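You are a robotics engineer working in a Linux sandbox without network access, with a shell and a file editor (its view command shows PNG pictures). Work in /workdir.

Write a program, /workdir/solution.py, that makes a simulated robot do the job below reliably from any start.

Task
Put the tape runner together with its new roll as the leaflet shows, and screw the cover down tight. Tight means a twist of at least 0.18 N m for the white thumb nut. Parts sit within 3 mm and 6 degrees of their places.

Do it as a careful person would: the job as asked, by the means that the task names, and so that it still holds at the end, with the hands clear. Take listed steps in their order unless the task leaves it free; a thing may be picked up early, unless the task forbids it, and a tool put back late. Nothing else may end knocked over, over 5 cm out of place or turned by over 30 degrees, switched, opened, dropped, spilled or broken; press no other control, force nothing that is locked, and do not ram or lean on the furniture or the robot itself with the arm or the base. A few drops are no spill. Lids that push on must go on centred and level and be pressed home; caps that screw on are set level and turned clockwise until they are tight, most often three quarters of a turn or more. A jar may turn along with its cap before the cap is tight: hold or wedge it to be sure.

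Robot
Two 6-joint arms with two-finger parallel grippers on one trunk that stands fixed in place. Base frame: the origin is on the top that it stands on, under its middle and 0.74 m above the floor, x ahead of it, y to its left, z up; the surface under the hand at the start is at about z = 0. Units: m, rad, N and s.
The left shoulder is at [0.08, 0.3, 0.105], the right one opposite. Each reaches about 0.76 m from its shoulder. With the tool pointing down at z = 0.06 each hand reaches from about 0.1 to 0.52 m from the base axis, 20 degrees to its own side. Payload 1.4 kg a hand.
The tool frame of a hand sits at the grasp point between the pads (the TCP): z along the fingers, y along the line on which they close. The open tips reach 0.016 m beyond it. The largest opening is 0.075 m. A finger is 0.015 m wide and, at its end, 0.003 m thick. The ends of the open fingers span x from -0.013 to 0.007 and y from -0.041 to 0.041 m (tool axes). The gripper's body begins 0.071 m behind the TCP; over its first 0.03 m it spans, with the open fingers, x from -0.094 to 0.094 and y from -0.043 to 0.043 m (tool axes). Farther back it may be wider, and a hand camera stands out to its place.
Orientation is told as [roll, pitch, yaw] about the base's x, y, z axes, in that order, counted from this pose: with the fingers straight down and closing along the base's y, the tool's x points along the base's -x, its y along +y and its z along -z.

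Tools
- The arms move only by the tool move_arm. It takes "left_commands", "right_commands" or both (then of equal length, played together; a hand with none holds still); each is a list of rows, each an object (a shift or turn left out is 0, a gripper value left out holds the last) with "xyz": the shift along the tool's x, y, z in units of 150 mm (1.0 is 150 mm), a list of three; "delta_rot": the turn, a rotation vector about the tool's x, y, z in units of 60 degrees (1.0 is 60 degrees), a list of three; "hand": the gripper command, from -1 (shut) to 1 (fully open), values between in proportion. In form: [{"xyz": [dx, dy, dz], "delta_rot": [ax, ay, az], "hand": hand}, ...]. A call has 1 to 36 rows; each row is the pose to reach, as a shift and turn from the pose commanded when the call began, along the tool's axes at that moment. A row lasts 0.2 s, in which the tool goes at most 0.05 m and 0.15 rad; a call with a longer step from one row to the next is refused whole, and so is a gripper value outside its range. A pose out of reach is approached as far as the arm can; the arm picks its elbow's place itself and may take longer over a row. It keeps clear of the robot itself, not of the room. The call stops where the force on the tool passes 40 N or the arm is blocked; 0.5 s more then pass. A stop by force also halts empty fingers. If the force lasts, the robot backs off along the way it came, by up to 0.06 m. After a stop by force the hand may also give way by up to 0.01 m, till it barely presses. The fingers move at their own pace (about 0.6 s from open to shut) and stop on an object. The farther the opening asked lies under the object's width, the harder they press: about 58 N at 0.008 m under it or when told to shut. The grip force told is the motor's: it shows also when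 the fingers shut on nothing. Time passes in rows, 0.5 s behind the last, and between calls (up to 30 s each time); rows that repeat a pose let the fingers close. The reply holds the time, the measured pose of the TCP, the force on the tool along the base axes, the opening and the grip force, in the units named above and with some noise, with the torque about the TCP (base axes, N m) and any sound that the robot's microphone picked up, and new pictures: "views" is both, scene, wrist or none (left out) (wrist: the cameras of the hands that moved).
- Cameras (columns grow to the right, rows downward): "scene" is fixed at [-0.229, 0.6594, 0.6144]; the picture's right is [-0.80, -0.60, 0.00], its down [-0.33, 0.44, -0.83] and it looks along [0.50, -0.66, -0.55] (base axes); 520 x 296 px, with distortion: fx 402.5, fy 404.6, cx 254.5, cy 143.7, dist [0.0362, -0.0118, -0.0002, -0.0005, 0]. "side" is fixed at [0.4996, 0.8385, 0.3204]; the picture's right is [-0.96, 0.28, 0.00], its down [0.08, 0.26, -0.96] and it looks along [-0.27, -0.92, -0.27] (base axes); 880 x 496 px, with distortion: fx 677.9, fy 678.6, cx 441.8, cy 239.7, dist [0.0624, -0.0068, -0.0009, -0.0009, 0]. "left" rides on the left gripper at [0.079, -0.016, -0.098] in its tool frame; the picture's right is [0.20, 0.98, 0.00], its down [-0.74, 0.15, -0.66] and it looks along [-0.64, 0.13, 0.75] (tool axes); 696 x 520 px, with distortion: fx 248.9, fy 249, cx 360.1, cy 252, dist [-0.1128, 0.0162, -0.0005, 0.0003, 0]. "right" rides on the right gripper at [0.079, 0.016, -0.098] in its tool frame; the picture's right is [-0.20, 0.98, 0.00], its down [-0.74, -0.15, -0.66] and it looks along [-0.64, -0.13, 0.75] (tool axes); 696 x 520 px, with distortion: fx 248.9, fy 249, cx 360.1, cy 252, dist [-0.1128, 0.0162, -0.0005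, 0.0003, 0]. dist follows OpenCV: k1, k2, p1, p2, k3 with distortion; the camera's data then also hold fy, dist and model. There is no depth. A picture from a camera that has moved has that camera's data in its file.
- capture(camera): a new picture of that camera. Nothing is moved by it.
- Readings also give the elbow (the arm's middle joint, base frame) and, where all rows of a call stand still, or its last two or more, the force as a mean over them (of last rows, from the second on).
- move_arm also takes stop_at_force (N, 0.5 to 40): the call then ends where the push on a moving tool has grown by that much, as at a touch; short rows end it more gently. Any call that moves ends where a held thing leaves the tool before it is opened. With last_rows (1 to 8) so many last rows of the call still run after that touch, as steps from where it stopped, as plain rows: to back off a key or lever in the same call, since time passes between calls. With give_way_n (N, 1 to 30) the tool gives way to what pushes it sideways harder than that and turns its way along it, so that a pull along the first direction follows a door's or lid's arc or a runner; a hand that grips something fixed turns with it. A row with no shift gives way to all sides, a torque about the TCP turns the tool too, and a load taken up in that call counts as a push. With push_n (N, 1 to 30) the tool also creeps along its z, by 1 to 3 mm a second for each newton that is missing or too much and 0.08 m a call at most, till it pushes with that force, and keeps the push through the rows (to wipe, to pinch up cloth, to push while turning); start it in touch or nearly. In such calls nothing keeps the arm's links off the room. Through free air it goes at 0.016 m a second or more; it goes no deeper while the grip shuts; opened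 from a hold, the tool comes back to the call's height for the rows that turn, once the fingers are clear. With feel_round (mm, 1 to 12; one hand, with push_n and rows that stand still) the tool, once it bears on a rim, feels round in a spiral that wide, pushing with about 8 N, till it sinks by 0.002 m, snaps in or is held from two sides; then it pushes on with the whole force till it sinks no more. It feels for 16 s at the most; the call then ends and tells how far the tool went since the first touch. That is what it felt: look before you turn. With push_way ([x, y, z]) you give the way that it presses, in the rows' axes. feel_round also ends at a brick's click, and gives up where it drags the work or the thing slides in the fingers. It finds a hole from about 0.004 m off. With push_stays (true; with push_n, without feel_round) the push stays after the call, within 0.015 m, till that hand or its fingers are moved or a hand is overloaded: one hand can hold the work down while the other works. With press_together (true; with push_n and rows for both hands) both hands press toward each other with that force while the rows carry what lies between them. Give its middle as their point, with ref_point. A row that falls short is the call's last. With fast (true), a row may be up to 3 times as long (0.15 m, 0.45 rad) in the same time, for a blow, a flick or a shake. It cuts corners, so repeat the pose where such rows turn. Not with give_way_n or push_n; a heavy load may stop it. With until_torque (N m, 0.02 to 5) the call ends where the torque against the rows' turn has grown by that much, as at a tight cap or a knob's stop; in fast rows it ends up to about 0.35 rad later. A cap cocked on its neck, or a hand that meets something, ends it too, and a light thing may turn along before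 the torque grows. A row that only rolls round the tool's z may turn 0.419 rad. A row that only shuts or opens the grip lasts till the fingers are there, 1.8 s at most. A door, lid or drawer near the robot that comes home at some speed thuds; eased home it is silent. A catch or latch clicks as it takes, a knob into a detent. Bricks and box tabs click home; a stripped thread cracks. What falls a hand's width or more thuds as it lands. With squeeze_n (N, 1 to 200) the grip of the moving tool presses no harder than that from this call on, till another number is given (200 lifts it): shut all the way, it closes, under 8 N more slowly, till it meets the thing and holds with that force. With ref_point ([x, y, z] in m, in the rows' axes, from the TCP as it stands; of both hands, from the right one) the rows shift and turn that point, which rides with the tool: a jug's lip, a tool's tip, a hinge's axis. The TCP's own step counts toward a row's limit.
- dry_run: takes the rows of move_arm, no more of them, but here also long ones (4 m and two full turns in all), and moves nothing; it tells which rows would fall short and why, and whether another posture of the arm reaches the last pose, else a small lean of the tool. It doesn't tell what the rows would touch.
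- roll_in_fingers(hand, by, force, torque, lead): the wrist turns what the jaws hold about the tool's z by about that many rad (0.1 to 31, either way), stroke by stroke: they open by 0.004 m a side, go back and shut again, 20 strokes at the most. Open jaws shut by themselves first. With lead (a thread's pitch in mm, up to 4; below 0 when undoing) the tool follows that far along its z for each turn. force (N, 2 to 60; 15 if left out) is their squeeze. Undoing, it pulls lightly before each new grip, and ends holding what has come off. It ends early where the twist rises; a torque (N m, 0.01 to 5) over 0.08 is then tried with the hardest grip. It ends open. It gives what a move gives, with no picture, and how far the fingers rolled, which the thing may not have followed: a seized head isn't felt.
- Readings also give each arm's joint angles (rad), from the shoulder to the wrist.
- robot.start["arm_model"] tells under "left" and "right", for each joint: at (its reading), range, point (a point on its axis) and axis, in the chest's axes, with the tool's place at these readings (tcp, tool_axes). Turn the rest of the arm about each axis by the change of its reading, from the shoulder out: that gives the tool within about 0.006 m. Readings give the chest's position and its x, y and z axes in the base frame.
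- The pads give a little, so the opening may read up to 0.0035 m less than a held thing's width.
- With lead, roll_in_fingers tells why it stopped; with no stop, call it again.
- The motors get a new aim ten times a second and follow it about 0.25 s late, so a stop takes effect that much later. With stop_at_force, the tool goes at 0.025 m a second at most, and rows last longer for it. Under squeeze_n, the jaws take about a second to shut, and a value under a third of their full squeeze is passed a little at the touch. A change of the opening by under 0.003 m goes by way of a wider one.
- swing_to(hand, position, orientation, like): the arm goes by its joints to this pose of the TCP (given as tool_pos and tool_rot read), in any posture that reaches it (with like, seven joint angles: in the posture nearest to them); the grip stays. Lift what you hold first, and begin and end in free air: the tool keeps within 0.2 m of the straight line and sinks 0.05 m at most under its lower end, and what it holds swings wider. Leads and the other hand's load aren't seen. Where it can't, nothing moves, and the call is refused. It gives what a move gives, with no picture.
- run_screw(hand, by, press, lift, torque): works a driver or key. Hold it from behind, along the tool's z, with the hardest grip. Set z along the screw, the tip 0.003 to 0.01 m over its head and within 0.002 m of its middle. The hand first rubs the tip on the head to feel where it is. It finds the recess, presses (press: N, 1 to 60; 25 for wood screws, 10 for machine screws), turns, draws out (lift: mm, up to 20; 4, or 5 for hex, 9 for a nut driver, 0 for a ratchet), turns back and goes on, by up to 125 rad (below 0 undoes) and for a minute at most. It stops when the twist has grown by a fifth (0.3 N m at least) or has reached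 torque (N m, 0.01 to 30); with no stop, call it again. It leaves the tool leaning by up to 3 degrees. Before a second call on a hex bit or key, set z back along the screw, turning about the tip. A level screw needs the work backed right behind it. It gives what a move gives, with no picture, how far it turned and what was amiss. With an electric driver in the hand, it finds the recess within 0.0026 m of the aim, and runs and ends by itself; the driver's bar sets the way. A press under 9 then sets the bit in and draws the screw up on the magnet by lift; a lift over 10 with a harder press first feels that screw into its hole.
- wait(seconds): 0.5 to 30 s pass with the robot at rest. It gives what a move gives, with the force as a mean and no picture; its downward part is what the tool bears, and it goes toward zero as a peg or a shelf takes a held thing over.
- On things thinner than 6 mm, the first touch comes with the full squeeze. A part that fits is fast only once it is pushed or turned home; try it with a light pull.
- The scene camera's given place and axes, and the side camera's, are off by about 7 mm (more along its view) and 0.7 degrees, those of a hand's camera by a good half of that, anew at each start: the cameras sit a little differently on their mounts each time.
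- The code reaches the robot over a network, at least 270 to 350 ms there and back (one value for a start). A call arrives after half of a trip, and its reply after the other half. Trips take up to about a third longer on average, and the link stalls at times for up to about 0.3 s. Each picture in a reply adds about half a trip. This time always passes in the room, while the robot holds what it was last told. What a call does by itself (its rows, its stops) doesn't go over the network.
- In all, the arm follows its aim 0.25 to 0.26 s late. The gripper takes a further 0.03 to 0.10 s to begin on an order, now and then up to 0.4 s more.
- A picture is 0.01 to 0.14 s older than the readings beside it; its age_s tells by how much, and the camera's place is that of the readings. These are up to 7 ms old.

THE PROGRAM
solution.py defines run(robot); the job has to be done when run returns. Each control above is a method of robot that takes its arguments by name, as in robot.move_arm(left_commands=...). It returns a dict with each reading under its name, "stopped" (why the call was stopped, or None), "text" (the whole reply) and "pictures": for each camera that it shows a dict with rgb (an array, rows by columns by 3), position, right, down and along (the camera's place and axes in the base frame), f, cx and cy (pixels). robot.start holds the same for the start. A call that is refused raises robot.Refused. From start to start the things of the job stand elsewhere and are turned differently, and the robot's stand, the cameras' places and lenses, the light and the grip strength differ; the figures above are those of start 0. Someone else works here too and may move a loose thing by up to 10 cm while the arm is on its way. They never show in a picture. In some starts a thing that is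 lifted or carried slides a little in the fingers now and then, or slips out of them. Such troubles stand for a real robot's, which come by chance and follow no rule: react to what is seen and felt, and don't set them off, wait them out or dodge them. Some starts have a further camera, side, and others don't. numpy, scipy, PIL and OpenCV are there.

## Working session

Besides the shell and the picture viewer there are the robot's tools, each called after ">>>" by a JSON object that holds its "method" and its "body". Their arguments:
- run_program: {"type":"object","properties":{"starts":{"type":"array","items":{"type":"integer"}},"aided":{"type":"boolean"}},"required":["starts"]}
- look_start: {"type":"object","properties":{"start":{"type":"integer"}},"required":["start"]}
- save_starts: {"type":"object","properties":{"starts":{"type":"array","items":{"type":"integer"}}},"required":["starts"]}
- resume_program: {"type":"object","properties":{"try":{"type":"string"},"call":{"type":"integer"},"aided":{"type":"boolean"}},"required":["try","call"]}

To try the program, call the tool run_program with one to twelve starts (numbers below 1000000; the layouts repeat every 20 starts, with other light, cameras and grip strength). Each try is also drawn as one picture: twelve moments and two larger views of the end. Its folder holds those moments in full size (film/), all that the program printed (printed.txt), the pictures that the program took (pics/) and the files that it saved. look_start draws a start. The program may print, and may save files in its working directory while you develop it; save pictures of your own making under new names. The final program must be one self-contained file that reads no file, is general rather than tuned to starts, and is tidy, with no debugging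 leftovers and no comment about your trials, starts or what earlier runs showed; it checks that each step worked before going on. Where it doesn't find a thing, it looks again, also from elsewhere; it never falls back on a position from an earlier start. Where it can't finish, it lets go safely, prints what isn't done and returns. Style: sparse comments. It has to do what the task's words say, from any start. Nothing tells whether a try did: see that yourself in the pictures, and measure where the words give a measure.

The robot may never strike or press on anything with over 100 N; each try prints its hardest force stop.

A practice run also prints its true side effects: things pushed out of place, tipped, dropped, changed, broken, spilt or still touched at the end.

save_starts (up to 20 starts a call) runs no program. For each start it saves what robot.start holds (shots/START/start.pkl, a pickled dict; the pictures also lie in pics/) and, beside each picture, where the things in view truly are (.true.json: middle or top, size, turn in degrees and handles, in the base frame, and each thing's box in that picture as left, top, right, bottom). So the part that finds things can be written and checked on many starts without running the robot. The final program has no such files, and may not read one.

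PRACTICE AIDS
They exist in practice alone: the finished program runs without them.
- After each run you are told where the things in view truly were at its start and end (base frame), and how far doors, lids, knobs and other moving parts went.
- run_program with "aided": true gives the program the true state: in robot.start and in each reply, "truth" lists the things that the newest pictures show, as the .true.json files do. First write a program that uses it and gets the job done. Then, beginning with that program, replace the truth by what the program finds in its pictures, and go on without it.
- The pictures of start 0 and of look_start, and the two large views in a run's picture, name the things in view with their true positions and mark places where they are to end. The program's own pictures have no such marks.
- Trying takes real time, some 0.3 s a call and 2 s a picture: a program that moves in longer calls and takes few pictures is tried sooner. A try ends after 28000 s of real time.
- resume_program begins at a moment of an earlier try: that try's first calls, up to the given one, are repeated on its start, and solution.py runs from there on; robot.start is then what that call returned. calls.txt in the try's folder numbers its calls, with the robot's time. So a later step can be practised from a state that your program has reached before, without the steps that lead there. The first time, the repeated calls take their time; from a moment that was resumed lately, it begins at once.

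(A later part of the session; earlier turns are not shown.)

```bash
cd /workdir; ls; ls src dev; wc -l src/*; cat dev/build.sh; cat src/e_hand.py
```

```text
__pycache__
dev
pics
runs
shots
solution.py
src
start0
summ.py
dev:
arms.py
base.py
build.sh
cam.py
case.pkl
case2.pkl
clk.py
drops.py
ed.py
fing.pkl
fitarm.py
fitcase.py
fitcase2.py
fitfing.py
fitparts.py
fitself.py
fitself2.py
jumps.py
kin.py
lib.py
nut.py
ov.sh
rec.py
shelf.py
shelf2.py
t_det.py
t_pick.py
t_plan.py
t_redetect.py
t_route.py
t_step.py
t_survey.py
t_survey2.py
tr.sh
vis.py
x1.py
x2.py
x3.py
x4.py
x5.py
x6.py
x7.py
x8.py
x9.py
x_drop.py
x_nut.py
x_side.py

src:
a_geom.py
b_shapes.py
c_view.py
d_filter.py
e_hand.py
f_world.py
g_plan.py
h_skills.py
i_job.py
z_run.py
   232 src/a_geom.py
   252 src/b_shapes.py
   221 src/c_view.py
    94 src/d_filter.py
   212 src/e_hand.py
   317 src/f_world.py
   304 src/g_plan.py
   211 src/h_skills.py
   326 src/i_job.py
    11 src/z_run.py
  2180 total
#!/bin/bash
# build.sh            -> final ; build.sh dev [extra.py] -> with recorder
cd /workdir
if [ -z "$1" ]; then cat src/[a-z]_*.py > solution.py; else shift; cat src/[a-z]_*.py "$@" dev/rec.py > solution.py; fi
python -m py_compile solution.py && wc -l solution.py


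# ---------------------------------------------------------------- hands

OPEN = 0.075
PARK = (0.22, 0.34, 15, 0)
PINCH = np.array([-2.5, 0, 10]) * MM
# What the camera sees of each finger's outline: x, distance from the pad's plane, z.
FINGER_LINES = {
    -1: [(-39.9, 24.88, -61.65), (5.21, 25.22, -61.45), (5.18, 25.27, -53.65), (5.27, 7.65, -11.59),
         (4.95, 2.8, 16.67), (4.66, 0.01, 15.88), (-10.7, -0.29, 9.73)],
    1: [(-52.1, 2.17, -35.91), (-7.44, -0.23, 14.35), (4.24, 0.31, 16.52), (5.41, 2.64, 15.98),
        (5.69, 7.24, -11.54), (5.13, 23.24, -48.34), (3.74, 24.77, -65.98)]}
FINGER = [Solid(np.vstack([box((-7.5,), (0, 2.8), (14.5,)), box((5,), (0, 2.8), (16.5,)),
                           box((-30, 5.5), (0, 7.6), (-11.5,))])),
          Solid(np.vstack([box((-30, 5.5), (0, 7.6), (-11.5,)), box((-65, 6), (0, 26), (-50, -64))]))]
FINGER_CLOUD = np.vstack([FINGER[0].surface(3), FINGER[1].surface(8)])
BODY = [Solid(box((-97, 14), (-47, 47), (-60, -112))), Solid(prism(ring(38, (-43, 0), 12), -112, -260))]
CAMERA = Solid(box((58, 100), (-40, 40), (-76, -118)))
BODY_CLOUD = np.vstack([solid.surface(18) for solid in BODY + [CAMERA]])
# The wall shelves and the walls, as boxes in the board's frame.
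ROOM = np.array([[(0.092, 0.338, 0.32), (1, 1, 1)], [(0.092, -1, 0.32), (1, -0.338, 1)],
                 [(-1, -1, 0), (1, -0.635, 1)], [(0.33, -1, 0), (1, 1, 1)]])
# The gripper as balls (x, y, z, radius) and the arm's foot as a box, as the robot keeps them apart.
BALLS = np.array([(88, 19, -146, 27), (78, 22, -100, 16), (-43, 0, -140, 35), (-43, 0, -55, 47)] + [
    (x, side * y, z, radius) for side in (-1, 1)
    for x, y, z, radius in ((-3, 34, -66, 23), (0, 28, -36, 19), (4, 22, 1, 14))]) * MM
FOOT = np.array([11, 81, 58]) * MM
PLAY = np.array([0.18, 0.1, 0.1, 0.15, 0.2, 0.2]) * DEG


class Setback(Exception):
    """A step went wrong in a way that calls for a new look and a new plan."""


def jaw_command(opening):
    return float(np.clip(2 * opening / OPEN - 1, -1, 1))


def hand_cloud(opening):
    finger = FINGER_CLOUD + [0, opening / 2, 0]
    return np.vstack([finger, finger * [1, -1, 1], BODY_CLOUD])


def straight(start, end, step=0.012):
    move = untwist(inv(start) @ end)
    count = int(max(norm(move[:3]) / step, norm(move[3:]) / 0.1)) + 1
    return [start @ twist(move * (i + 1) / count) for i in range(count)]


class Hand:
    """An arm with its gripper. Its pose is the true one, as far as the filter knows it."""

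    def __init__(self, robot, side, board):
        self.robot, self.side, self.board, self.filter = robot, side, board, board.filter
        self.mirror = 1 if side == "left" else -1
        start = robot.start
        chest = frame(orthogonal(start["chest axes"]), start["chest position"])
        self.arm = Kinematics(start["arm_model"][side], chest)
        self.offsets, self.play, self.base = np.zeros(6), np.zeros(6), np.eye(4)
        self.filter.enrol(self, np.r_[np.full(6, 1.7 * DEG), PLAY, spread(6 * MM, 0.3 * DEG)])
        self.q, self.load, self.mount, self.lens = self.arm.home, None, None, None
        self.read(start)
        self.aim, self.trail, self.balked = self.reading, [self.pose], []
        self.parked = self.balls(self.joints(self.lookout(*PARK))[0])

    def read(self, reply):
        self.reply = reply
        self.stopped = reply.get("stopped") or "out of reach" * ("hand out of reach" in reply.get("text", ""))
        self.opening = reply[self.side + "_grip_width"]
        self.force, self.torque = (np.array(reply[self.side + key]) for key in ("_wrist_force", "_torque"))
        R = Rotation.from_euler("xyz", reply[self.side + "_tool_rot"]).as_matrix() @ TOOL_DOWN
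        self.reading = frame(R, reply[self.side + "_tool_pos"])
        q = self.arm.inverse(self.reading)[0]
        travel, self.q = np.abs(q - self.q), q
        self.filter.covariance[self.slots[:6], self.slots[:6]] += travel * (0.1 * DEG) ** 2
        self.shake(np.exp(-(travel / 0.007) ** 2))

    def shake(self, kept):
        """The joints' play keeps only this share of what it was."""
        slots = self.slots[6:12]
        self.filter.rewrite(slots, kept[:, None] * self.filter.select(slots), PLAY * np.sqrt(1 - kept ** 2))
        self.play = self.play * kept
        self.nudge(np.zeros(18))

    def nudge(self, step):
        self.offsets, self.play = self.offsets + step[:6], self.play + step[6:12]
        self.base = self.base @ twist(step[12:])
        self.reached, self.rates, self.places = self.arm.forward(self.q + self.offsets + self.play)
        self.pose = self.base @ self.reached

    def jacobian(self):
        return np.hstack([self.rates, self.rates, carry(self.reached)]) @ self.filter.select(self.slots)

    def joints(self, T):
        """The readings at which the tool would be at T, and how far they are from a limit."""
        q, slack = self.arm.inverse(inv(self.base) @ T)
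        q = q - self.offsets - self.play
        return q, min(slack, (q - self.arm.low).min(), (self.arm.high - q).min())

    def balls(self, q):
        """The arm as balls: 10 from the shoulder to the elbow, 7 on to the wrist, then the gripper."""
        T, _, places = self.arm.forward(q)
        X = np.vstack([np.linspace(places[1], places[2], 10), np.linspace(places[2], places[3], 7)[1:],
                       places[4], apply(T, BALLS[:, :3] * [1, -self.mirror, 1])])
        return X, np.r_[np.full(10, 0.039), np.full(7, 0.045), BALLS[:, 3]]

    def overhead(self, q):
        """How far the forearm is from the shelves and the walls."""
        X = apply(inv(self.board.pose) @ self.base, self.balls(q + self.offsets)[0][10:17])
        return outside(X[:, None], ROOM[:, 0], ROOM[:, 1]).min() - 0.045

    def headroom(self, q):
        """How far the arm is from the room, from itself and from the parked other arm."""
        X, radii = self.balls(q)
        own = cdist(X[17:], X[:8]) - radii[17:, None] - radii[:8]
        foot = outside(X[17:] - self.arm.waist * [1, 1, 0], -FOOT, FOOT) - radii[17:] - 0.02
        other = cdist(X, self.parked[0] * [1, -1, 1]) - radii[:, None] - self.parked[1] - 0.03
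        return min(self.overhead(q), own.min(), foot.min(), other.min())

    def lookout(self, x, y, yaw, pitch):
        return frame(tool_axes(yaw * DEG * self.mirror, pitch * DEG), (x, y * self.mirror, 0.14))

    def reaches(self, T):
        q, slack = self.joints(T)
        return slack > 0.035 and self.headroom(q) > 0

    def arc(self, start, end):
        """The way from pose to pose on which all joints turn evenly."""
        begin, last = (self.joints(T)[0] + self.offsets + self.play for T in (start, end))
        way = [self.base @ self.arm.forward(q)[0] for q in np.linspace(begin, last, 9)]
        steps = [untwist(inv(a) @ b) for a, b in zip(way, way[1:])]
        count = int(8 * max(max(norm(s[:3]) / 0.028, norm(s[3:]) / 0.125) for s in steps)) + 1
        return [self.base @ self.arm.forward(q)[0] for q in np.linspace(begin, last, count + 1)[1:]]

    def follow(self, poses, opening=None, rest=1, pressing=False, **options):
        """Moves through the poses, one a row. Returns whether nothing stopped it.

        Unless it is pressing on something, it makes up for part of the joints' sag.
        """
        joints = [self.joints(T)[0] for T in poses]
        if self.board.known and min(map(self.overhead, joints)) < min(self.overhead(self.q), 0) - 8 * MM:
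            self.balked.append(poses[-1])
            raise Setback(f"the {self.side} arm would come too near a shelf")
        self.trail, aims = [self.pose] + poses, [self.arm.forward(q)[0] for q in joints]
        aims += aims[-1:] * rest
        self.aim = self.aim @ twist(0.25 * (not pressing) * untwist(inv(self.aim) @ self.reading))
        while aims:
            part, aims = aims[:36], aims[36:]
            steps = [untwist(inv(self.aim) @ T) for T in part]
            rows = [{"xyz": (s[:3] / 0.15).tolist(), "delta_rot": (s[3:] / (60 * DEG)).tolist()} for s in steps]
            if opening is not None:
                rows[0]["hand"] = jaw_command(opening)
            self.read(self.robot.move_arm(**{self.side + "_commands": rows}, **options))
            self.aim = self.reading if self.stopped else part[-1]
            if self.stopped:
                return False
        return True

    def slide(self, goal, step=0.012, **options):
        return self.follow(straight(self.pose, goal, step), **options)

    def back_off(self):
        """Goes back a little along the way on which it was stopped, and shuns that way's end from now on."""
        self.balked.append(self.trail[-1])
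        reached = np.argmin([distance(self.pose, T) for T in self.trail])
        self.slide(self.trail[max(reached - 2, 0)], 0.006)

    def settle(self, goal, within=0.7 * MM, tries=3):
        for _ in range(tries):
            error = untwist(inv(self.pose) @ goal)
            if norm(error[:3]) < within and norm(error[3:]) < within / 0.07:
                break
            if not self.slide(goal):
                return False
        return True

    def grip(self, opening, **options):
        rows = [{"hand": jaw_command(opening)}] * 2
        self.read(self.robot.move_arm(**{self.side + "_commands": rows}, **options))

    def raised(self, T, height):
        """The pose T brought up to that height, leaning outward where the arm needs it."""
        if T[2, 3] >= height:
            return T
        outward = unit((T[:3, 3] - self.arm.waist) * [1, 1, 0])
        for lean in np.arange(0, 50, 4) * DEG:
            up = frame(rot(cross(outward, UP) * lean) @ T[:3, :3], np.r_[T[:2, 3], height])
            if self.reaches(up):
                return up
        return None

    def solids(self, T=None):
        T, half = self.pose if T is None else T, self.opening / 2
        fingers = [T @ shift(y=half), T @ shift(y=-half) @ np.diag([1.0, -1, 1, 1])]
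        return [(F, solid) for F in fingers for solid in FINGER] + [(T, solid) for solid in BODY]

    def calibrate(self, view):
        """Finds where the camera sits on the gripper from the fingers' outlines."""
        points, tangents = [], []
        for side, line in FINGER_LINES.items():
            line = (np.array(line) * MM + [0, self.opening / 2, 0]) * [1, side * self.mirror, 1]
            for a, b in zip(line, line[1:]):
                share = np.linspace(0, 1, int(norm(b - a) / (2.5 * MM)) + 4)[1:-1, None]
                points.append(a + share * (b - a))
                tangents.append(np.tile(unit(b - a) * self.mirror, (len(share), 1)))
        points, tangents = np.vstack(points), np.vstack(tangents)
        T = inv(view.told) @ self.reading
        fit = Fit(view, T, doubt(4 * MM, 0.005, T),
                  lambda T: ([Trace(view, T, points, tangents, finger_edge)], 1))
        self.mount, self.lens = inv(fit.T), view
        return fit.quality
```

```bash
cd /workdir; cat src/a_geom.py src/b_shapes.py
```

```text
"""Assembles the tape runner as its leaflet shows and screws the cover down.

Outlines of the parts, the board and the fingers are fitted to the hand cameras'
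pictures. A Kalman filter joins the fits with the arms' readings, so that it learns
where the hands truly are, and every move is aimed and checked by it.
"""
from functools import partial
from itertools import product
from operator import itemgetter

import cv2
import numpy as np
from scipy.linalg import block_diag
from scipy.spatial import ConvexHull
from scipy.spatial.distance import cdist
from scipy.spatial.transform import Rotation

MM = 0.001
DEG = np.pi / 180
UP = np.array([0.0, 0.0, 1.0])
TOOL_DOWN = np.diag([-1.0, 1.0, -1.0])
norm = np.linalg.norm
first = itemgetter(0)


# ---------------------------------------------------------------- geometry

def rot(vector):
    return cv2.Rodrigues(np.asarray(vector, float))[0]


def rotvec(R):
    return Rotation.from_matrix(R).as_rotvec()


def orthogonal(axes):
    return Rotation.from_matrix(np.transpose(axes)).as_matrix()


def cross(a, b):
    return np.array([a[1] * b[2] - a[2] * b[1], a[2] * b[0] - a[0] * b[2], a[0] * b[1] - a[1] * b[0]])


def frame(R=np.eye(3), p=(0, 0, 0)):
    T = np.eye(4)
    T[:3, :3], T[:3, 3] = R, p
    return T


def shift(x=0.0, y=0.0, z=0.0):
    return frame(p=(x, y, z))


def inv(T):
    return frame(T[:3, :3].T, -T[:3, :3].T @ T[:3, 3])


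def apply(T, X):
    return np.asarray(X) @ T[:3, :3].T + T[:3, 3]


def twist(x):
    return frame(rot(x[3:6]), x[:3])


def untwist(T):
    return np.r_[T[:3, 3], rotvec(T[:3, :3])]


def distance(a, b):
    """How far apart two poses are, with a turn counted at an arm of 70 mm."""
    move = untwist(inv(a) @ b)
    return max(norm(move[:3]), 0.07 * norm(move[3:]))


def carry(T):
    """Turns a small twist of a frame into the twist of what rides on it at T."""
    J = np.zeros((6, 6))
    J[:3, :3] = J[3:, 3:] = T[:3, :3].T
    J[:3, 3:] = T[:3, :3].T @ np.cross(np.eye(3), T[:3, 3]).T
    return J


def spread(length, angle):
    return np.r_[np.broadcast_to(length, 3), np.broadcast_to(angle, 3)]


def doubt(length, angle, T=np.eye(4)):
    """The covariance of a pose T, where the frame it is given in is that unsure."""
    return carry(T) @ np.diag(spread(length, angle) ** 2) @ carry(T).T


def unit(v):
    return np.asarray(v, float) / (norm(v) + 1e-12)


def wrap(angle):
    return (angle + np.pi) % (2 * np.pi) - np.pi


def heading(v):
    return np.arctan2(v[1], v[0])


def angle_about(axis, a, b):
    return np.arctan2(cross(a, b) @ axis, a @ b - (a @ axis) * (b @ axis))


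def between(a, b):
    """The shortest rotation that takes direction a to direction b."""
    axis = cross(a, b)
    angle = np.arctan2(norm(axis), np.dot(a, b))
    if norm(axis) < 1e-9:
        axis = cross(a, np.eye(3)[np.argmin(np.abs(a))])
    return rot(unit(axis) * angle)


def tilt(T):
    return np.arccos(np.clip(T[2, 2], -1, 1))


def tool_axes(yaw, pitch=0.0):
    """Fingers down; a negative pitch swings them forward, away from the camera."""
    return rot(UP * yaw) @ rot([0, pitch, 0]) @ TOOL_DOWN


def outside(X, low, high):
    """How far points lie outside a box."""
    return norm(X - np.clip(X, low, high), axis=-1)


def ramp(x, low, high):
    return np.clip((x - low) / (high - low), 0, 1)


class Solid:
    """A convex body, given by its corners in mm."""

    def __init__(self, corners):
        self.corners = np.asarray(corners, float)[ConvexHull(corners).vertices] * MM
        hull = ConvexHull(self.corners)
        self.planes, self.faces = np.unique(hull.equations.round(7), axis=0), hull.simplices
        self.middle = self.corners.mean(0)
        self.radius = norm(self.corners - self.middle, axis=1).max()

    def surface(self, spacing):
        """Points all over the body, about so many mm apart."""
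        points = [self.corners]
        for face in self.corners[self.faces]:
            n = int(norm(face - np.roll(face, 1, 0), axis=1).max() / (spacing * MM)) + 1
            points.append(np.array([(i, j, n - i - j) for i in range(n + 1) for j in range(n + 1 - i)]) @ face / n)
        points = np.vstack(points)
        return points[np.unique(np.round(points / (spacing * MM)), axis=0, return_index=True)[1]]

    def depth(self, X):
        """How far points lie outside the body (negative: inside)."""
        return (X @ self.planes[:, :3].T + self.planes[:, 3]).max(-1)

    def pierced(self, eye, X, grow):
        """Whether the rays from eye to X meet the body before X, and at all."""
        start = self.planes[:, :3] @ eye + self.planes[:, 3] - grow
        rate = (X - eye) @ self.planes[:, :3].T + 1e-15
        t = -start / rate
        enter = np.where(rate < 0, t, -np.inf).max(1)
        leave = np.where(rate > 0, t, np.inf).min(1)
        met = (enter < leave) & (leave > 0)
        return met & (enter < 1), met


def prism(outline, *levels):
    return np.vstack([np.c_[outline, np.full(len(outline), z)] for z in levels])


def box(xs, ys, zs):
    return np.array([(x, y, z) for x in xs for y in ys for z in zs], float)


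def ring(radius, centre=(0, 0), sides=40):
    a = np.arange(sides) * 2 * np.pi / sides
    return centre + radius * np.c_[np.cos(a), np.sin(a)]


def cylinder(radius, *levels):
    return prism(ring(radius), *levels)


class Kinematics:
    """A waist, three parallel joints, and two wrist joints whose axes meet."""

    def __init__(self, model, chest):
        self.joints = [i for i, axis in enumerate(model["axis"]) if norm(axis) > 0.5]
        self.home = np.array(model["at"])[self.joints]
        self.low, self.high = np.array(model["range"])[self.joints].T
        self.points = apply(chest, np.array(model["point"])[self.joints])
        self.axes = np.array([chest[:3, :3] @ unit(model["axis"][i]) for i in self.joints])
        self.tool = chest @ frame(orthogonal(model["tool_axes"]), model["tcp"])
        self.waist = self.points[0]
        self.wrist = self.points[4] + self.axes[4] * (self.axes[4] @ (self.points[5] - self.points[4]))

    def forward(self, q):
        """The tool's pose, its Jacobian in the tool's frame and the joints' places."""
        R, t = np.eye(3), np.zeros(3)
        axes, points = np.empty((6, 3)), np.empty((6, 3))
        for i in range(6):
            axes[i], points[i] = R @ self.axes[i], R @ self.points[i] + t
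            R = R @ rot(self.axes[i] * (q[i] - self.home[i]))
            t = points[i] - R @ self.points[i]
        T = frame(R, t) @ self.tool
        return T, np.hstack([np.cross(axes, T[:3, 3] - points) @ T[:3, :3], axes @ T[:3, :3]]).T, points

    def inverse(self, goal):
        """Joint angles for a pose, and their least distance (rad) from a limit."""
        axes, points, hinge = self.axes, self.points, self.axes[1]
        G = goal @ inv(self.tool)
        wrist, turns = apply(G, self.wrist) - self.waist, np.zeros(6)
        turns[0] = angle_about(axes[0], self.wrist - self.waist, wrist)
        back = rot(-axes[0] * turns[0])
        R, wrist = back @ G[:3, :3], back @ wrist + self.waist
        lean = np.arcsin(np.clip([R @ axes[5] @ hinge, axes[5] @ hinge], -1, 1))
        turns[4] = (lean[0] - lean[1]) * np.sign(cross(axes[4], axes[5]) @ hinge)
        swing = rot(axes[4] * turns[4])
        pitch = angle_about(hinge, swing @ axes[5], R @ axes[5])
        turns[5] = angle_about(axes[5], axes[4], (rot(hinge * pitch) @ swing).T @ R @ axes[4])
        reach = wrist - rot(hinge * pitch) @ (self.wrist - points[3]) - points[1]
        upper, fore = points[2] - points[1], points[3] - points[2]
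        cosine = (reach @ reach - upper @ upper - fore @ fore) / (2 * norm(upper) * norm(fore))
        turns[2] = np.arccos(np.clip(cosine, -1, 1)) - angle_about(hinge, upper, fore)
        turns[1] = angle_about(hinge, upper + rot(hinge * turns[2]) @ fore, reach)
        turns[3] = pitch - turns[1] - turns[2]
        middle = (self.low + self.high) / 2
        q = middle + wrap(self.home + turns - middle)
        return q, min((q - self.low).min(), (self.high - q).min(), 0.99 - cosine)


# ---------------------------------------------------------------- colours
# A tint tells how much a colour is a thing's own, from 0 to 1. An edge rule
# tells how well the colours inside and outside an edge fit that edge.

def ratios(colour):
    log = np.log(colour + 8)
    return log[..., 0] - log[..., 1], log[..., 2] - log[..., 1]


def purple(colour):
    red, blue = ratios(colour)
    return ramp(blue, 0.08, 0.28) * ramp(red, -0.04, 0.06) * ramp(red - blue, 0.35, 0.15)


def blue(colour):
    red, blue = ratios(colour)
    return ramp(blue - red, 0.15, 0.45) * ramp(red, 0.0, -0.08) * ramp(blue, 0.0, 0.12)


def yellow(colour):
    red, blue = ratios(colour)
    return ramp(blue, -0.35, -1.0) * ramp(red, 0.65, 0.45) * ramp(red, -0.2, -0.05)


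def red(colour):
    red, blue = ratios(colour)
    return ramp(red, 0.35, 0.7) * ramp(red + blue, 0.0, 0.3)


def green(colour):
    red, blue = ratios(colour)
    return ramp(red, -0.08, -0.3) * ramp(blue, 0.0, -0.12)


def wood(colour):
    red, blue = ratios(colour)
    return ramp(red - blue, 0.12, 0.3) * ramp(blue, -0.75, -0.55) * ramp(blue, 0.0, -0.08)


def brown(colour):
    red, blue = ratios(colour)
    return ramp(red - blue, 0.35, 0.6) * ramp(red, 0.12, 0.25) * ramp(blue, -0.12, -0.25)


def pale(colour):
    red, blue = ratios(colour)
    return ramp(np.abs(red - blue), 0.3, 0.15) * ramp(np.abs(blue), 0.25, 0.12)


def black(colour):
    return ramp(colour.max(-1), 110, 70) * pale(colour + 30)


def brightness(colour):
    return np.log(colour.mean(-1) + 8)


def pierced_white(image):
    """Dark spots with a pale ring all round them."""
    circle = cv2.circle(np.zeros((7, 7), np.uint8), (3, 3), 3, 1)
    light = brightness(image).astype(np.float32)
    paleness = cv2.blur(pale(image).astype(np.float32), (7, 7))
    return paleness * ramp(cv2.erode(light, circle) - light, 0.0, 0.35)


def leaving(tint):
    return lambda inner, outer: ramp(tint(inner) - tint(outer), 0.2, 0.6)


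def entering(tint):
    return lambda inner, outer: ramp(tint(outer) - tint(inner), 0.2, 0.6)


def darker(inner, outer):
    return ramp(brightness(outer) - brightness(inner), 0.06, 0.25)


def core_edge(inner, outer):
    return darker(inner, outer) * ramp(np.abs(ratios(outer) - np.array(ratios(inner))).max(0), 0.02, 0.1)


def dark_edge(inner, outer):
    return ramp(brightness(outer) - brightness(inner), 0.2, 0.5) * ramp(inner.max(-1), 150, 110)


def yellow_edge(inner, outer):
    (red, blue), beyond = ratios(inner), ratios(outer)[1]
    glaring = ramp(blue, -0.32, -0.45) * ramp(beyond - blue, 0.08, 0.25) * ramp(np.abs(red), 0.3, 0.2)
    return np.maximum(leaving(yellow)(inner, outer), 0.6 * glaring)


def green_edge(inner, outer):
    shaded = dark_edge(inner, outer) * ramp(inner[..., 1] - inner[..., 0], -4, 8)
    return np.maximum(leaving(green)(inner, outer), 0.6 * shaded)


def finger_edge(inner, outer):
    return 1.0 * (inner.max(-1) < 110) * (outer.max(-1) > 1.6 * inner.max(-1))


def white_edge(inner, outer):
    return pale(inner) * ramp(norm(inner - outer, axis=-1), 8, 20) * ramp(inner.max(-1), 50, 70)


def steel_edge(inner, outer):
    return 1.0 * (purple(inner) <= purple(outer) + 0.1)


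def any_edge(inner, outer):
    return ramp(norm(inner - outer, axis=-1), 8, 20)


# ---------------------------------------------------------------- shapes (mm)

class Edge:
    """The outline of a convex set of corners.

    outer is its rule against the background and inner its rule against the thing
    itself. Edges of telling 1 or 2 have to be found, those of 0 only help.
    A flat one with facing 1 or -1 shows only from above or below. A chamfered
    one shifts with the light by its slop.
    """

    def __init__(self, corners, outer=None, inner=None, telling=1, facing=0, above=-1000, slop=0):
        self.corners = np.asarray(corners, float) * MM
        self.outer, self.inner, self.telling = outer, inner, telling
        self.facing, self.above, self.slop = facing, above * MM, slop * MM

    def sample(self, view, T):
        return silhouette(view, T, self.corners)


class Rim(Edge):
    """The edges of a flat polygon that may reach past the camera."""

    def sample(self, view, T):
        ends = np.roll(self.corners, -1, 0)
        points = [np.linspace(a, b, int(norm(b - a) / 0.004), False)
                  for a, b in zip(self.corners, ends)]
        tangents = [np.tile(unit(p[0] - p[1]), (len(p), 1)) for p in points]
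        return np.vstack(points), np.vstack(tangents)


class Shape:
    """A thing's build, z up from its foot. It is sought by its mark, a part of it with that tint.

    A round one lies on its side at the tilt side, and falls back on its foot from the tilt steady.
    """

    def __init__(self, solids, edges, mark, tint, grip=(0, 0, 0), width=0, noise=0.3, reversible=False,
                 side=90, steady=27):
        self.solids = [Solid(corners) for corners in solids]
        self.edges, self.noise, self.reversible = edges, noise, reversible
        self.mark, self.tint, self.groups = mark * MM, tint, max(edge.telling for edge in edges)
        self.grip, self.width = np.array(grip) * MM, width * MM
        self.side, self.steady = side * DEG, steady * DEG
        self.corners = np.vstack([solid.corners for solid in self.solids])
        self.middle = (self.corners.min(0) + self.corners.max(0)) / 2
        self.radius = norm((self.corners - self.middle)[:, :2], axis=1).max()
        self.flip = frame(rot([np.pi, 0, 0]), 2 * self.middle)
        self.round = norm(self.middle[:2]) < MM and self.radius < 0.1
        self.cloud = np.vstack([solid.surface(max(4, self.radius / MM / 12)) for solid in self.solids])


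def wheel(radius, hub, steady, tint, rule, disc=4, height=25, bore=3.6):
    plate, boss = cylinder(radius, 0, disc), cylinder(hub, disc, height)
    return Shape([plate, boss],
                 [Edge(cylinder(radius, disc), rule, rule, facing=1),
                  Edge(cylinder(radius, 0), rule, rule, facing=-1),
                  Edge(boss, rule),
                  Edge(cylinder(radius, 0), dark_edge, telling=0),
                  Edge(boss, inner=any_edge, telling=0, above=disc + 3),
                  Edge(cylinder(hub, height), inner=any_edge, telling=0, facing=1),
                  Edge(cylinder(bore, height), inner=darker, telling=2, facing=1, slop=0.6),
                  Edge(cylinder(bore, 0), inner=darker, telling=2, facing=-1, slop=0.6)],
                 cylinder(radius, disc + 3), tint, (0, 0, 17), 2 * hub,
                 side=90 + np.arctan2(radius - hub, height - disc) / DEG, steady=steady)


def tube(radius, bore, height, tint, rule, grip):
    body = cylinder(radius, 0, height)
    edges = [Edge(body, rule)]
    for level, facing in ((height, 1), (0, -1)):
        edges += [Edge(cylinder(radius, level), inner=any_edge, telling=0, facing=facing),
                  Edge(cylinder(bore, level), inner=darker, telling=0, facing=facing, slop=0.6)]
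    return Shape([body], edges, cylinder(radius + 2, height / 2), tint,
                 (0, 0, grip), 2 * radius, reversible=True)


def tape_roll(radius=27, core=14.4, height=15):
    body = cylinder(radius, 0, height)
    edges = [Edge(body, white_edge)]
    for level, facing in ((height, 1), (0, -1)):
        edges += [Edge(cylinder(core, level), inner=core_edge, telling=2, facing=facing),
                  Edge(cylinder(radius, level), inner=any_edge, telling=0, facing=facing)]
    return Shape([body], edges, cylinder(core, height), brown, (0, 0, 10), 2 * radius, reversible=True)


def thumb_nut(radius=13.8, collar=10, step=4, bore=3.4, height=14):
    head, foot = cylinder(radius, step, height), cylinder(collar, 0, step)
    return Shape([head, foot],
                 [Edge(head, white_edge, slop=0.1),
                  Edge(cylinder(bore, height), inner=darker, telling=2, facing=1),
                  Edge(cylinder(bore, 0), inner=darker, telling=2, facing=-1),
                  Edge(cylinder(collar, 0), white_edge, any_edge, telling=2, facing=-1),
                  Edge(cylinder(radius, height), inner=any_edge, telling=0, facing=1),
                  Edge(cylinder(radius, step), inner=any_edge, telling=0, facing=-1),
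                  Edge(foot, white_edge, telling=0)],
                 cylinder(bore, height), pierced_white, (0, 0, 10.5), 2 * radius, steady=35)


def teardrop(radius, *nose):
    a = np.radians(np.linspace(77, 283, 15))
    half = np.array(nose, float)
    return np.vstack([radius * np.c_[np.cos(a), np.sin(a)], half * [1, -1], half[::-1]])


PINS = {"post": (0, 0, 48.5), "drive": (50.5, 0, 26.4),
        "guide": (90.1, -5.05, 26.4), "nose": (125.1, 0, 26.4)}
PLATE = 3.9
OUTLINE = teardrop(43.9, (119.4, 17.4), (128, 11), (130.8, 0))


def runner_case():
    plate, rim = prism(OUTLINE, 0, PLATE), prism(teardrop(40.7, (118, 14.4)), PLATE, 9)
    pins = [np.vstack([prism(ring(3, (x, y), 16), PLATE, top - 1.25), prism(ring(1.75, (x, y), 16), top)])
            for x, y, top in PINS.values()]
    return Shape([plate, rim] + pins,
                 [Edge(plate, leaving(purple)), Edge(rim, leaving(purple))]
                 + [Edge(pin, steel_edge, steel_edge, telling=2, above=12) for pin in pins],
                 prism(OUTLINE, 0, 6), purple, (50.5, 0, 19), 6)


def runner_cover(top=31, front=119.4, side=17.4, bar0=40, bar1=90, bar=7, bar_top=45, hole=3.7, soft=3.0):
    walls = prism(teardrop(43.9, (front, side)), 0, top)
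    lid = prism(OUTLINE, top - 3, top)
    ball = [soft * unit(v) for v in box(*[(-1, 0, 1)] * 3)]
    core = box((bar0 + soft, bar1 - soft), (soft - bar, bar - soft), (top + soft, bar_top - soft))
    handle = (core[:, None] + ball).reshape(-1, 3)
    return Shape([walls, lid, handle],
                 [Edge(walls, leaving(purple)), Edge(lid, leaving(purple)),
                  Edge(handle, white_edge, entering(purple), telling=2, slop=0.2),
                  Edge(cylinder(hole, top), inner=darker, telling=0, facing=1)],
                 prism(OUTLINE, 0, top), purple, ((bar0 + bar1) / 2, 0, top + 9), 2 * bar)


def project_board():
    outline = [(145, 300), (-145, 300), (-145, -300), (145, -300)]
    return Shape([prism(outline, 0, 8)], [Rim(prism(outline, level), leaving(wood)) for level in (0, 8)],
                 prism(outline, 8), wood, noise=0.6)
```

```bash
cd /workdir; cat src/c_view.py src/d_filter.py
```

```text
# ---------------------------------------------------------------- pictures

class View:
    """A hand camera's picture, white-balanced on the gripper's grey body."""

    def __init__(self, picture):
        rgb = picture["rgb"]
        self.focal = np.array([picture["f"], picture.get("fy", picture["f"])])
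        self.centre = np.array([picture["cx"], picture["cy"]])
        self.distortion = np.array(picture.get("dist", np.zeros(5)), float)
        self.size = np.array(rgb.shape[1::-1])
        self.told = frame(orthogonal([picture[k] for k in ("right", "down", "along")]), picture["position"])
        column = int(self.centre[0])
        grey = rgb[-45:-5, column - 25:column + 25].mean((0, 1)) + 1
        # A colour cast shows less in what is bright.
        strength = (420.0 - rgb) / (420 - grey.mean())
        self.image = (rgb * (grey.mean() / grey) ** strength).astype(np.float32)

    def pixels(self, X):
        xy = X[..., :2] / np.maximum(X[..., 2:], 0.005)
        x, y = xy[..., 0], xy[..., 1]
        r2 = x * x + y * y
        k1, k2, p1, p2 = self.distortion[:4]
        skew = np.stack([2 * p1 * x * y + p2 * (r2 + 2 * x * x),
                         2 * p2 * x * y + p1 * (r2 + 2 * y * y)], -1)
        return (xy * (1 + k1 * r2 + k2 * r2 * r2)[..., None] + skew) * self.focal + self.centre

    def rays(self, uv):
        X = np.concatenate([(uv - self.centre) / self.focal, np.ones(uv.shape[:-1] + (1,))], -1)
        for _ in range(15):
            X[..., :2] += (uv - self.pixels(X)) / self.focal
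        return X

    def shows(self, X, margin=4):
        uv = self.pixels(X)
        return (X[..., 2] > 0.02) & ((uv > margin) & (uv < self.size - 1 - margin)).all(-1)

    def colours(self, uv):
        uv = uv.astype(np.float32)
        return cv2.remap(self.image, uv[..., 0], uv[..., 1], cv2.INTER_LINEAR,
                         borderMode=cv2.BORDER_REPLICATE)

    def find_edges(self, uv, normal, reach, rule):
        """Offset along each normal to the best edge that fits the rule, and its weight."""
        t = np.arange(-round(2 * reach) - 4, round(2 * reach) + 5) / 2
        line = uv[:, None] + t[:, None] * normal[:, None]
        along = (normal[:, ::-1] * [1, -1])[:, None]
        colour = sum(self.colours(line + k * along) for k in (-1, 0, 1)) / 3
        slope = norm(colour[:, 2:] - colour[:, :-2], axis=2)
        before, here, after, t = slope[:, 2:-4], slope[:, 3:-3], slope[:, 4:-2], t[4:-4]
        peak = (here >= before) & (here > after) & (here > 3)
        score = peak * rule(colour[:, :-8], colour[:, 8:]) * here / (here + 40)
        best = (score * np.exp(-0.5 * (t / reach) ** 2)).argmax(1)
        rows = np.arange(len(best))
        found = score[rows, best] > 0
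        a, b, c = before[rows, best], here[rows, best], after[rows, best]
        return t[best] + found * 0.25 * (a - c) / np.minimum(a - 2 * b + c, -1e-6), found * b / (b + 12)

    def best_shift(self, traces, reach):
        """The shift in the picture at which an outline meets most edges."""
        steps = np.arange(-reach, reach + 0.1, 1.0 if reach < 12 else 1.5)
        shifts = np.stack(np.meshgrid(steps, steps), -1).reshape(-1, 2)
        total = np.zeros(len(shifts))
        for trace in traces:
            uv, normal = trace.uv[::2, None] + shifts, trace.normal[::2, None]
            inner, outer = self.colours(uv - 1.6 * normal), self.colours(uv + 1.6 * normal)
            contrast = norm(inner - outer, axis=2)
            total += (trace.rule(inner, outer) * contrast / (contrast + 25)).sum(0)
        return shifts[np.argmax(total * (1 - 0.1 * (norm(shifts, axis=1) / reach) ** 2))]


class Trace:
    """Points on an edge of a model, where the picture should show them."""

    def __init__(self, view, T, points, tangents, rule, telling=1, slop=0.0):
        self.points, self.rule, self.telling = points, rule, telling
        self.slop = slop * view.focal[0] / norm(apply(T, points[0]))
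        self.uv = view.pixels(apply(T, points))
        along = view.pixels(apply(T, points + 1e-5 * tangents)) - self.uv
        self.normal = along[:, ::-1] * [1, -1] / (norm(along, axis=1)[:, None] + 1e-15)


def silhouette(view, T, corners):
    seen = apply(T, corners)
    if (seen[:, 2] < 0.02).any():
        seen = seen[seen[:, 2] >= 0.02]
        corners = apply(inv(T), seen)
    if len(corners) < 3:
        return np.empty((0, 3)), np.empty((0, 3))
    flat = seen[:, :2] / seen[:, 2:] * view.focal
    begin = cv2.convexHull(flat.astype(np.float32), returnPoints=False)[:, 0]
    end = np.roll(begin, -1)
    length = norm(flat[end] - flat[begin], axis=1) + 1e-9
    run = np.r_[0, np.cumsum(length)]
    count = int(np.clip(run[-1] / 2, 16, 300))
    s = (np.arange(count) + 0.5) * run[-1] / count
    k = np.searchsorted(run, s) - 1
    edge = corners[end[k]] - corners[begin[k]]
    return (corners[begin[k]] + edge * ((s - run[k]) / length[k])[:, None],
            edge / (norm(edge, axis=1)[:, None] + 1e-12))


def hidden(X, blockers, or_before=False):
    """Which points (camera frame) lie behind any of the (pose, solid, margin) blockers, or before one."""
    hid = np.zeros(len(X), bool)
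    way = X / norm(X, axis=1)[:, None]
    X = X - 3 * MM * way
    for T, solid, margin in blockers:
        near = ~hid & (norm(np.cross(way, apply(T, solid.middle)), axis=1) < solid.radius + margin)
        if near.any():
            back = inv(T)
            hid[near] = solid.pierced(back[:3, 3], apply(back, X[near]), margin)[int(or_before)]
    return hid


def trace_shape(view, T, shape, blockers, alike=()):
    """The shape's edges in sight, and the share of its telling edges that they make up.

    Its outline does not show against the solids that are alike in colour.
    """
    eye = inv(T)[:3, 3]
    traces, possible, in_sight = [], 0, 0
    for edge in shape.edges:
        if edge.facing and edge.facing * unit(eye - edge.corners.mean(0))[2] < 0.2:
            continue
        points, tangents = edge.sample(view, T)
        if not len(points):
            continue
        X, backed = apply(T, points), np.zeros(len(points), bool)
        shown = (points[:, 2] >= edge.above) & ~hidden(X, alike if edge.telling == 1 else (), True)
        for solid in shape.solids:
            before, met = solid.pierced(eye, points, -0.15 * MM)
            shown &= ~before
            backed |= met
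        clear = view.shows(X)
        clear[clear] = ~hidden(X[clear], blockers)
        for rule, where in ((edge.outer, ~backed), (edge.inner, backed)):
            if rule is None:
                continue
            use = shown & where & clear
            if edge.telling == 1:
                possible += (shown & where).sum()
                in_sight += use.sum()
            if use.any():
                traces.append(Trace(view, T, points[use], tangents[use], rule, edge.telling, edge.slop))
    return traces, in_sight / max(possible, 1)


class Fit:
    """Fits a pose in the camera's frame to a picture's edges, held by a prior.

    The seventh unknown is how far all edges seem grown by blur, in pixels.
    """

    def __init__(self, view, T, covariance, tracer, noise=0.3):
        self.view, self.T, self.start, self.noise = view, T, T, noise
        self.quality = self.score = self.count = self.groups = self.surprise = self.grown = 0.0
        self.prior = np.linalg.inv(covariance)
        traces, self.share = tracer(T)
        traces = [t for t in traces if t.telling]
        if sum(len(t.uv) for t in traces) < 12:
            return
        uv, J = self.slopes(*(np.vstack([getattr(t, k) for t in traces]) for k in ("points", "normal")))
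        reach = min(3 * np.sqrt(np.percentile((J @ covariance * J).sum(1), 90)), 30)
        size = np.ptp(uv, axis=0).max()
        if reach > size / 6:
            move = view.best_shift(traces, reach)
            self.solve([(t, t.normal @ move, np.ones(len(t.uv))) for t in traces], 1.5)
            reach = size / 6
        while reach > 3.5:
            self.refine(tracer, reach)
            reach *= 0.6
        for reach in (3, 2, 1.5):
            self.refine(tracer, reach)

    def slopes(self, points, normal):
        X = apply(self.T, points)
        uv = self.view.pixels(X)
        slope = ((self.view.pixels(X + np.eye(3)[:, None] * 1e-6) - uv) * normal).sum(2).T * 1e6
        slope = slope @ self.T[:3, :3]
        return uv, np.c_[slope, np.cross(points, slope)]

    def refine(self, tracer, reach):
        traces, self.share = tracer(self.T)
        traces = [t for t in traces if t.telling or reach <= 6]
        self.quality = self.score = self.count = 0
        if any(t.telling for t in traces):
            self.solve([(t, *self.view.find_edges(t.uv, t.normal, reach + t.slop, t.rule)) for t in traces],
                       reach / 4)

    def solve(self, found, scale):
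        points = np.vstack([t.points for t, _, _ in found])
        normal = np.vstack([t.normal for t, _, _ in found])
        target = np.vstack([t.uv + offset[:, None] * t.normal for t, offset, _ in found])
        weight = np.concatenate([w for _, _, w in found])
        telling = np.concatenate([np.full(len(w), t.telling) for t, _, w in found])
        slop = np.concatenate([np.full(len(w), 1 + t.slop / self.noise) for t, _, w in found])
        # Neighbouring points err alike, so a long outline counts as fewer of them.
        sigma = self.noise * max(2.0, np.sqrt(len(points) / 30)) * max(1, scale * 2)
        for _ in range(3):
            uv, J = self.slopes(points, normal)
            J = np.c_[J, np.ones(len(J))] / slop[:, None]
            error = (((uv - target) * normal).sum(1) + self.grown) / slop
            W = weight ** 2 / (1 + (error / scale) ** 2) / sigma ** 2
            info, pull = J.T @ (J * W[:, None]), -J.T @ (W * error)
            info[6, 6] += 0.15 ** -2
            pull[6] -= self.grown * 0.15 ** -2
            total, offset = info.copy(), untwist(inv(self.start) @ self.T)
            total[:6, :6] += self.prior
            step = np.linalg.solve(total, pull - np.r_[self.prior @ offset, 0])
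            self.T, self.grown = self.T @ twist(step), self.grown + step[6]
        self.info = info[:6, :6] - np.outer(info[:6, 6], info[6, :6]) / info[6, 6]
        self.pull = pull[:6] - info[:6, 6] * pull[6] / info[6, 6] + self.info @ offset
        self.surprise = offset @ self.prior @ offset
        self.count, self.groups = (telling > 0).sum(), sum((telling == k).sum() > 7 for k in (1, 2))
        met = (weight > 0) / (1 + (error / (2.7 * self.noise)) ** 4)
        shares = [(met[telling == k].sum() + 2) / ((telling == k).sum() + 2) for k in (1, 2)]
        self.quality = min(shares[0], 1.4 * shares[1])
        self.score = np.mean(np.sqrt(weight) / (1 + (error / (1.5 * self.noise)) ** 2))


# ---------------------------------------------------------------- estimation

class Filter:
    """One Kalman filter over the arms' errors and the things' poses."""

    def __init__(self):
        self.covariance, self.members = np.zeros((0, 0)), []

    def enrol(self, member, sigma):
        member.slots = len(self.covariance) + np.arange(len(sigma))
        self.covariance = block_diag(self.covariance, np.diag(sigma ** 2))
        self.members.append(member)

    def select(self, slots):
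        return np.eye(len(self.covariance))[slots]

    def rewrite(self, slots, J, sigma=0.0):
        """Makes the unknowns in these slots J times all unknowns, plus noise."""
        self.covariance[slots] = J @ self.covariance
        self.covariance[:, slots] = self.covariance @ J.T
        self.covariance[slots, slots] += sigma ** 2

    def project(self, J):
        return J @ self.covariance @ J.T

    def fuse(self, J, info, pull, floor=0.0):
        """Takes in evidence on J times the unknowns, given in information form."""
        gain = self.covariance @ J.T @ np.linalg.inv(np.eye(len(J)) + info @ (self.project(J) + floor))
        self.covariance -= gain @ info @ J @ self.covariance
        self.covariance = (self.covariance + self.covariance.T) / 2
        for member in self.members:
            member.nudge(gain[member.slots] @ pull)

    def assume(self, J, error, sigma, limit=np.inf):
        """Takes in that J times the unknowns equals error, unless that is too unlikely."""
        if error @ np.linalg.solve(self.project(J) + np.diag(sigma ** 2), error) > limit:
            return False
        self.fuse(J, np.diag(sigma ** -2.0), error / sigma ** 2)
        return True


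class Thing:
    """A rigid thing that lies in the room, sits on the case or rides in a hand."""

    def __init__(self, name, shape, filter_):
        self.name, self.shape, self.filter = name, shape, filter_
        self.parent, self.local, self.laid_at, self.glimpses = None, np.eye(4), [], []
        self.known = self.resting = self.stale = self.missed = self.fallen = False
        filter_.enrol(self, np.ones(6))

    @property
    def pose(self):
        return self.local if self.parent is None else self.parent.pose @ self.local

    @property
    def middle(self):
        return apply(self.pose, self.shape.middle)

    def jacobian(self):
        J = self.filter.select(self.slots)
        return J if self.parent is None else J + carry(self.local) @ self.parent.jacobian()

    def nudge(self, step):
        self.local = self.local @ twist(step)

    def loosen(self, covariance):
        self.filter.covariance[np.ix_(self.slots, self.slots)] += covariance
        self.resting &= np.trace(covariance[3:5, 3:5]) < 1e-4

    def put(self, parent, local, sigma):
        self.parent, self.local, self.known, self.resting, self.missed = parent, local, True, False, False
        self.filter.rewrite(self.slots, 0 * self.filter.select(self.slots), sigma)

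    def attach(self, parent):
        T, J = self.pose, self.jacobian()
        if parent is not None:
            T = inv(parent.pose) @ T
            J = J - carry(T) @ parent.jacobian()
        self.parent, self.local, self.resting = parent, T, False
        self.filter.rewrite(self.slots, J)

    def flip(self):
        """Takes the other end of a reversible thing for its foot."""
        self.local = self.local @ self.shape.flip
        self.filter.rewrite(self.slots, carry(self.shape.flip) @ self.filter.select(self.slots))

    def rides(self, other):
        return self.parent is other or isinstance(self.parent, Thing) and self.parent.rides(other)

    def solids(self):
        T = self.pose
        return [(T, solid) for solid in self.shape.solids]
```

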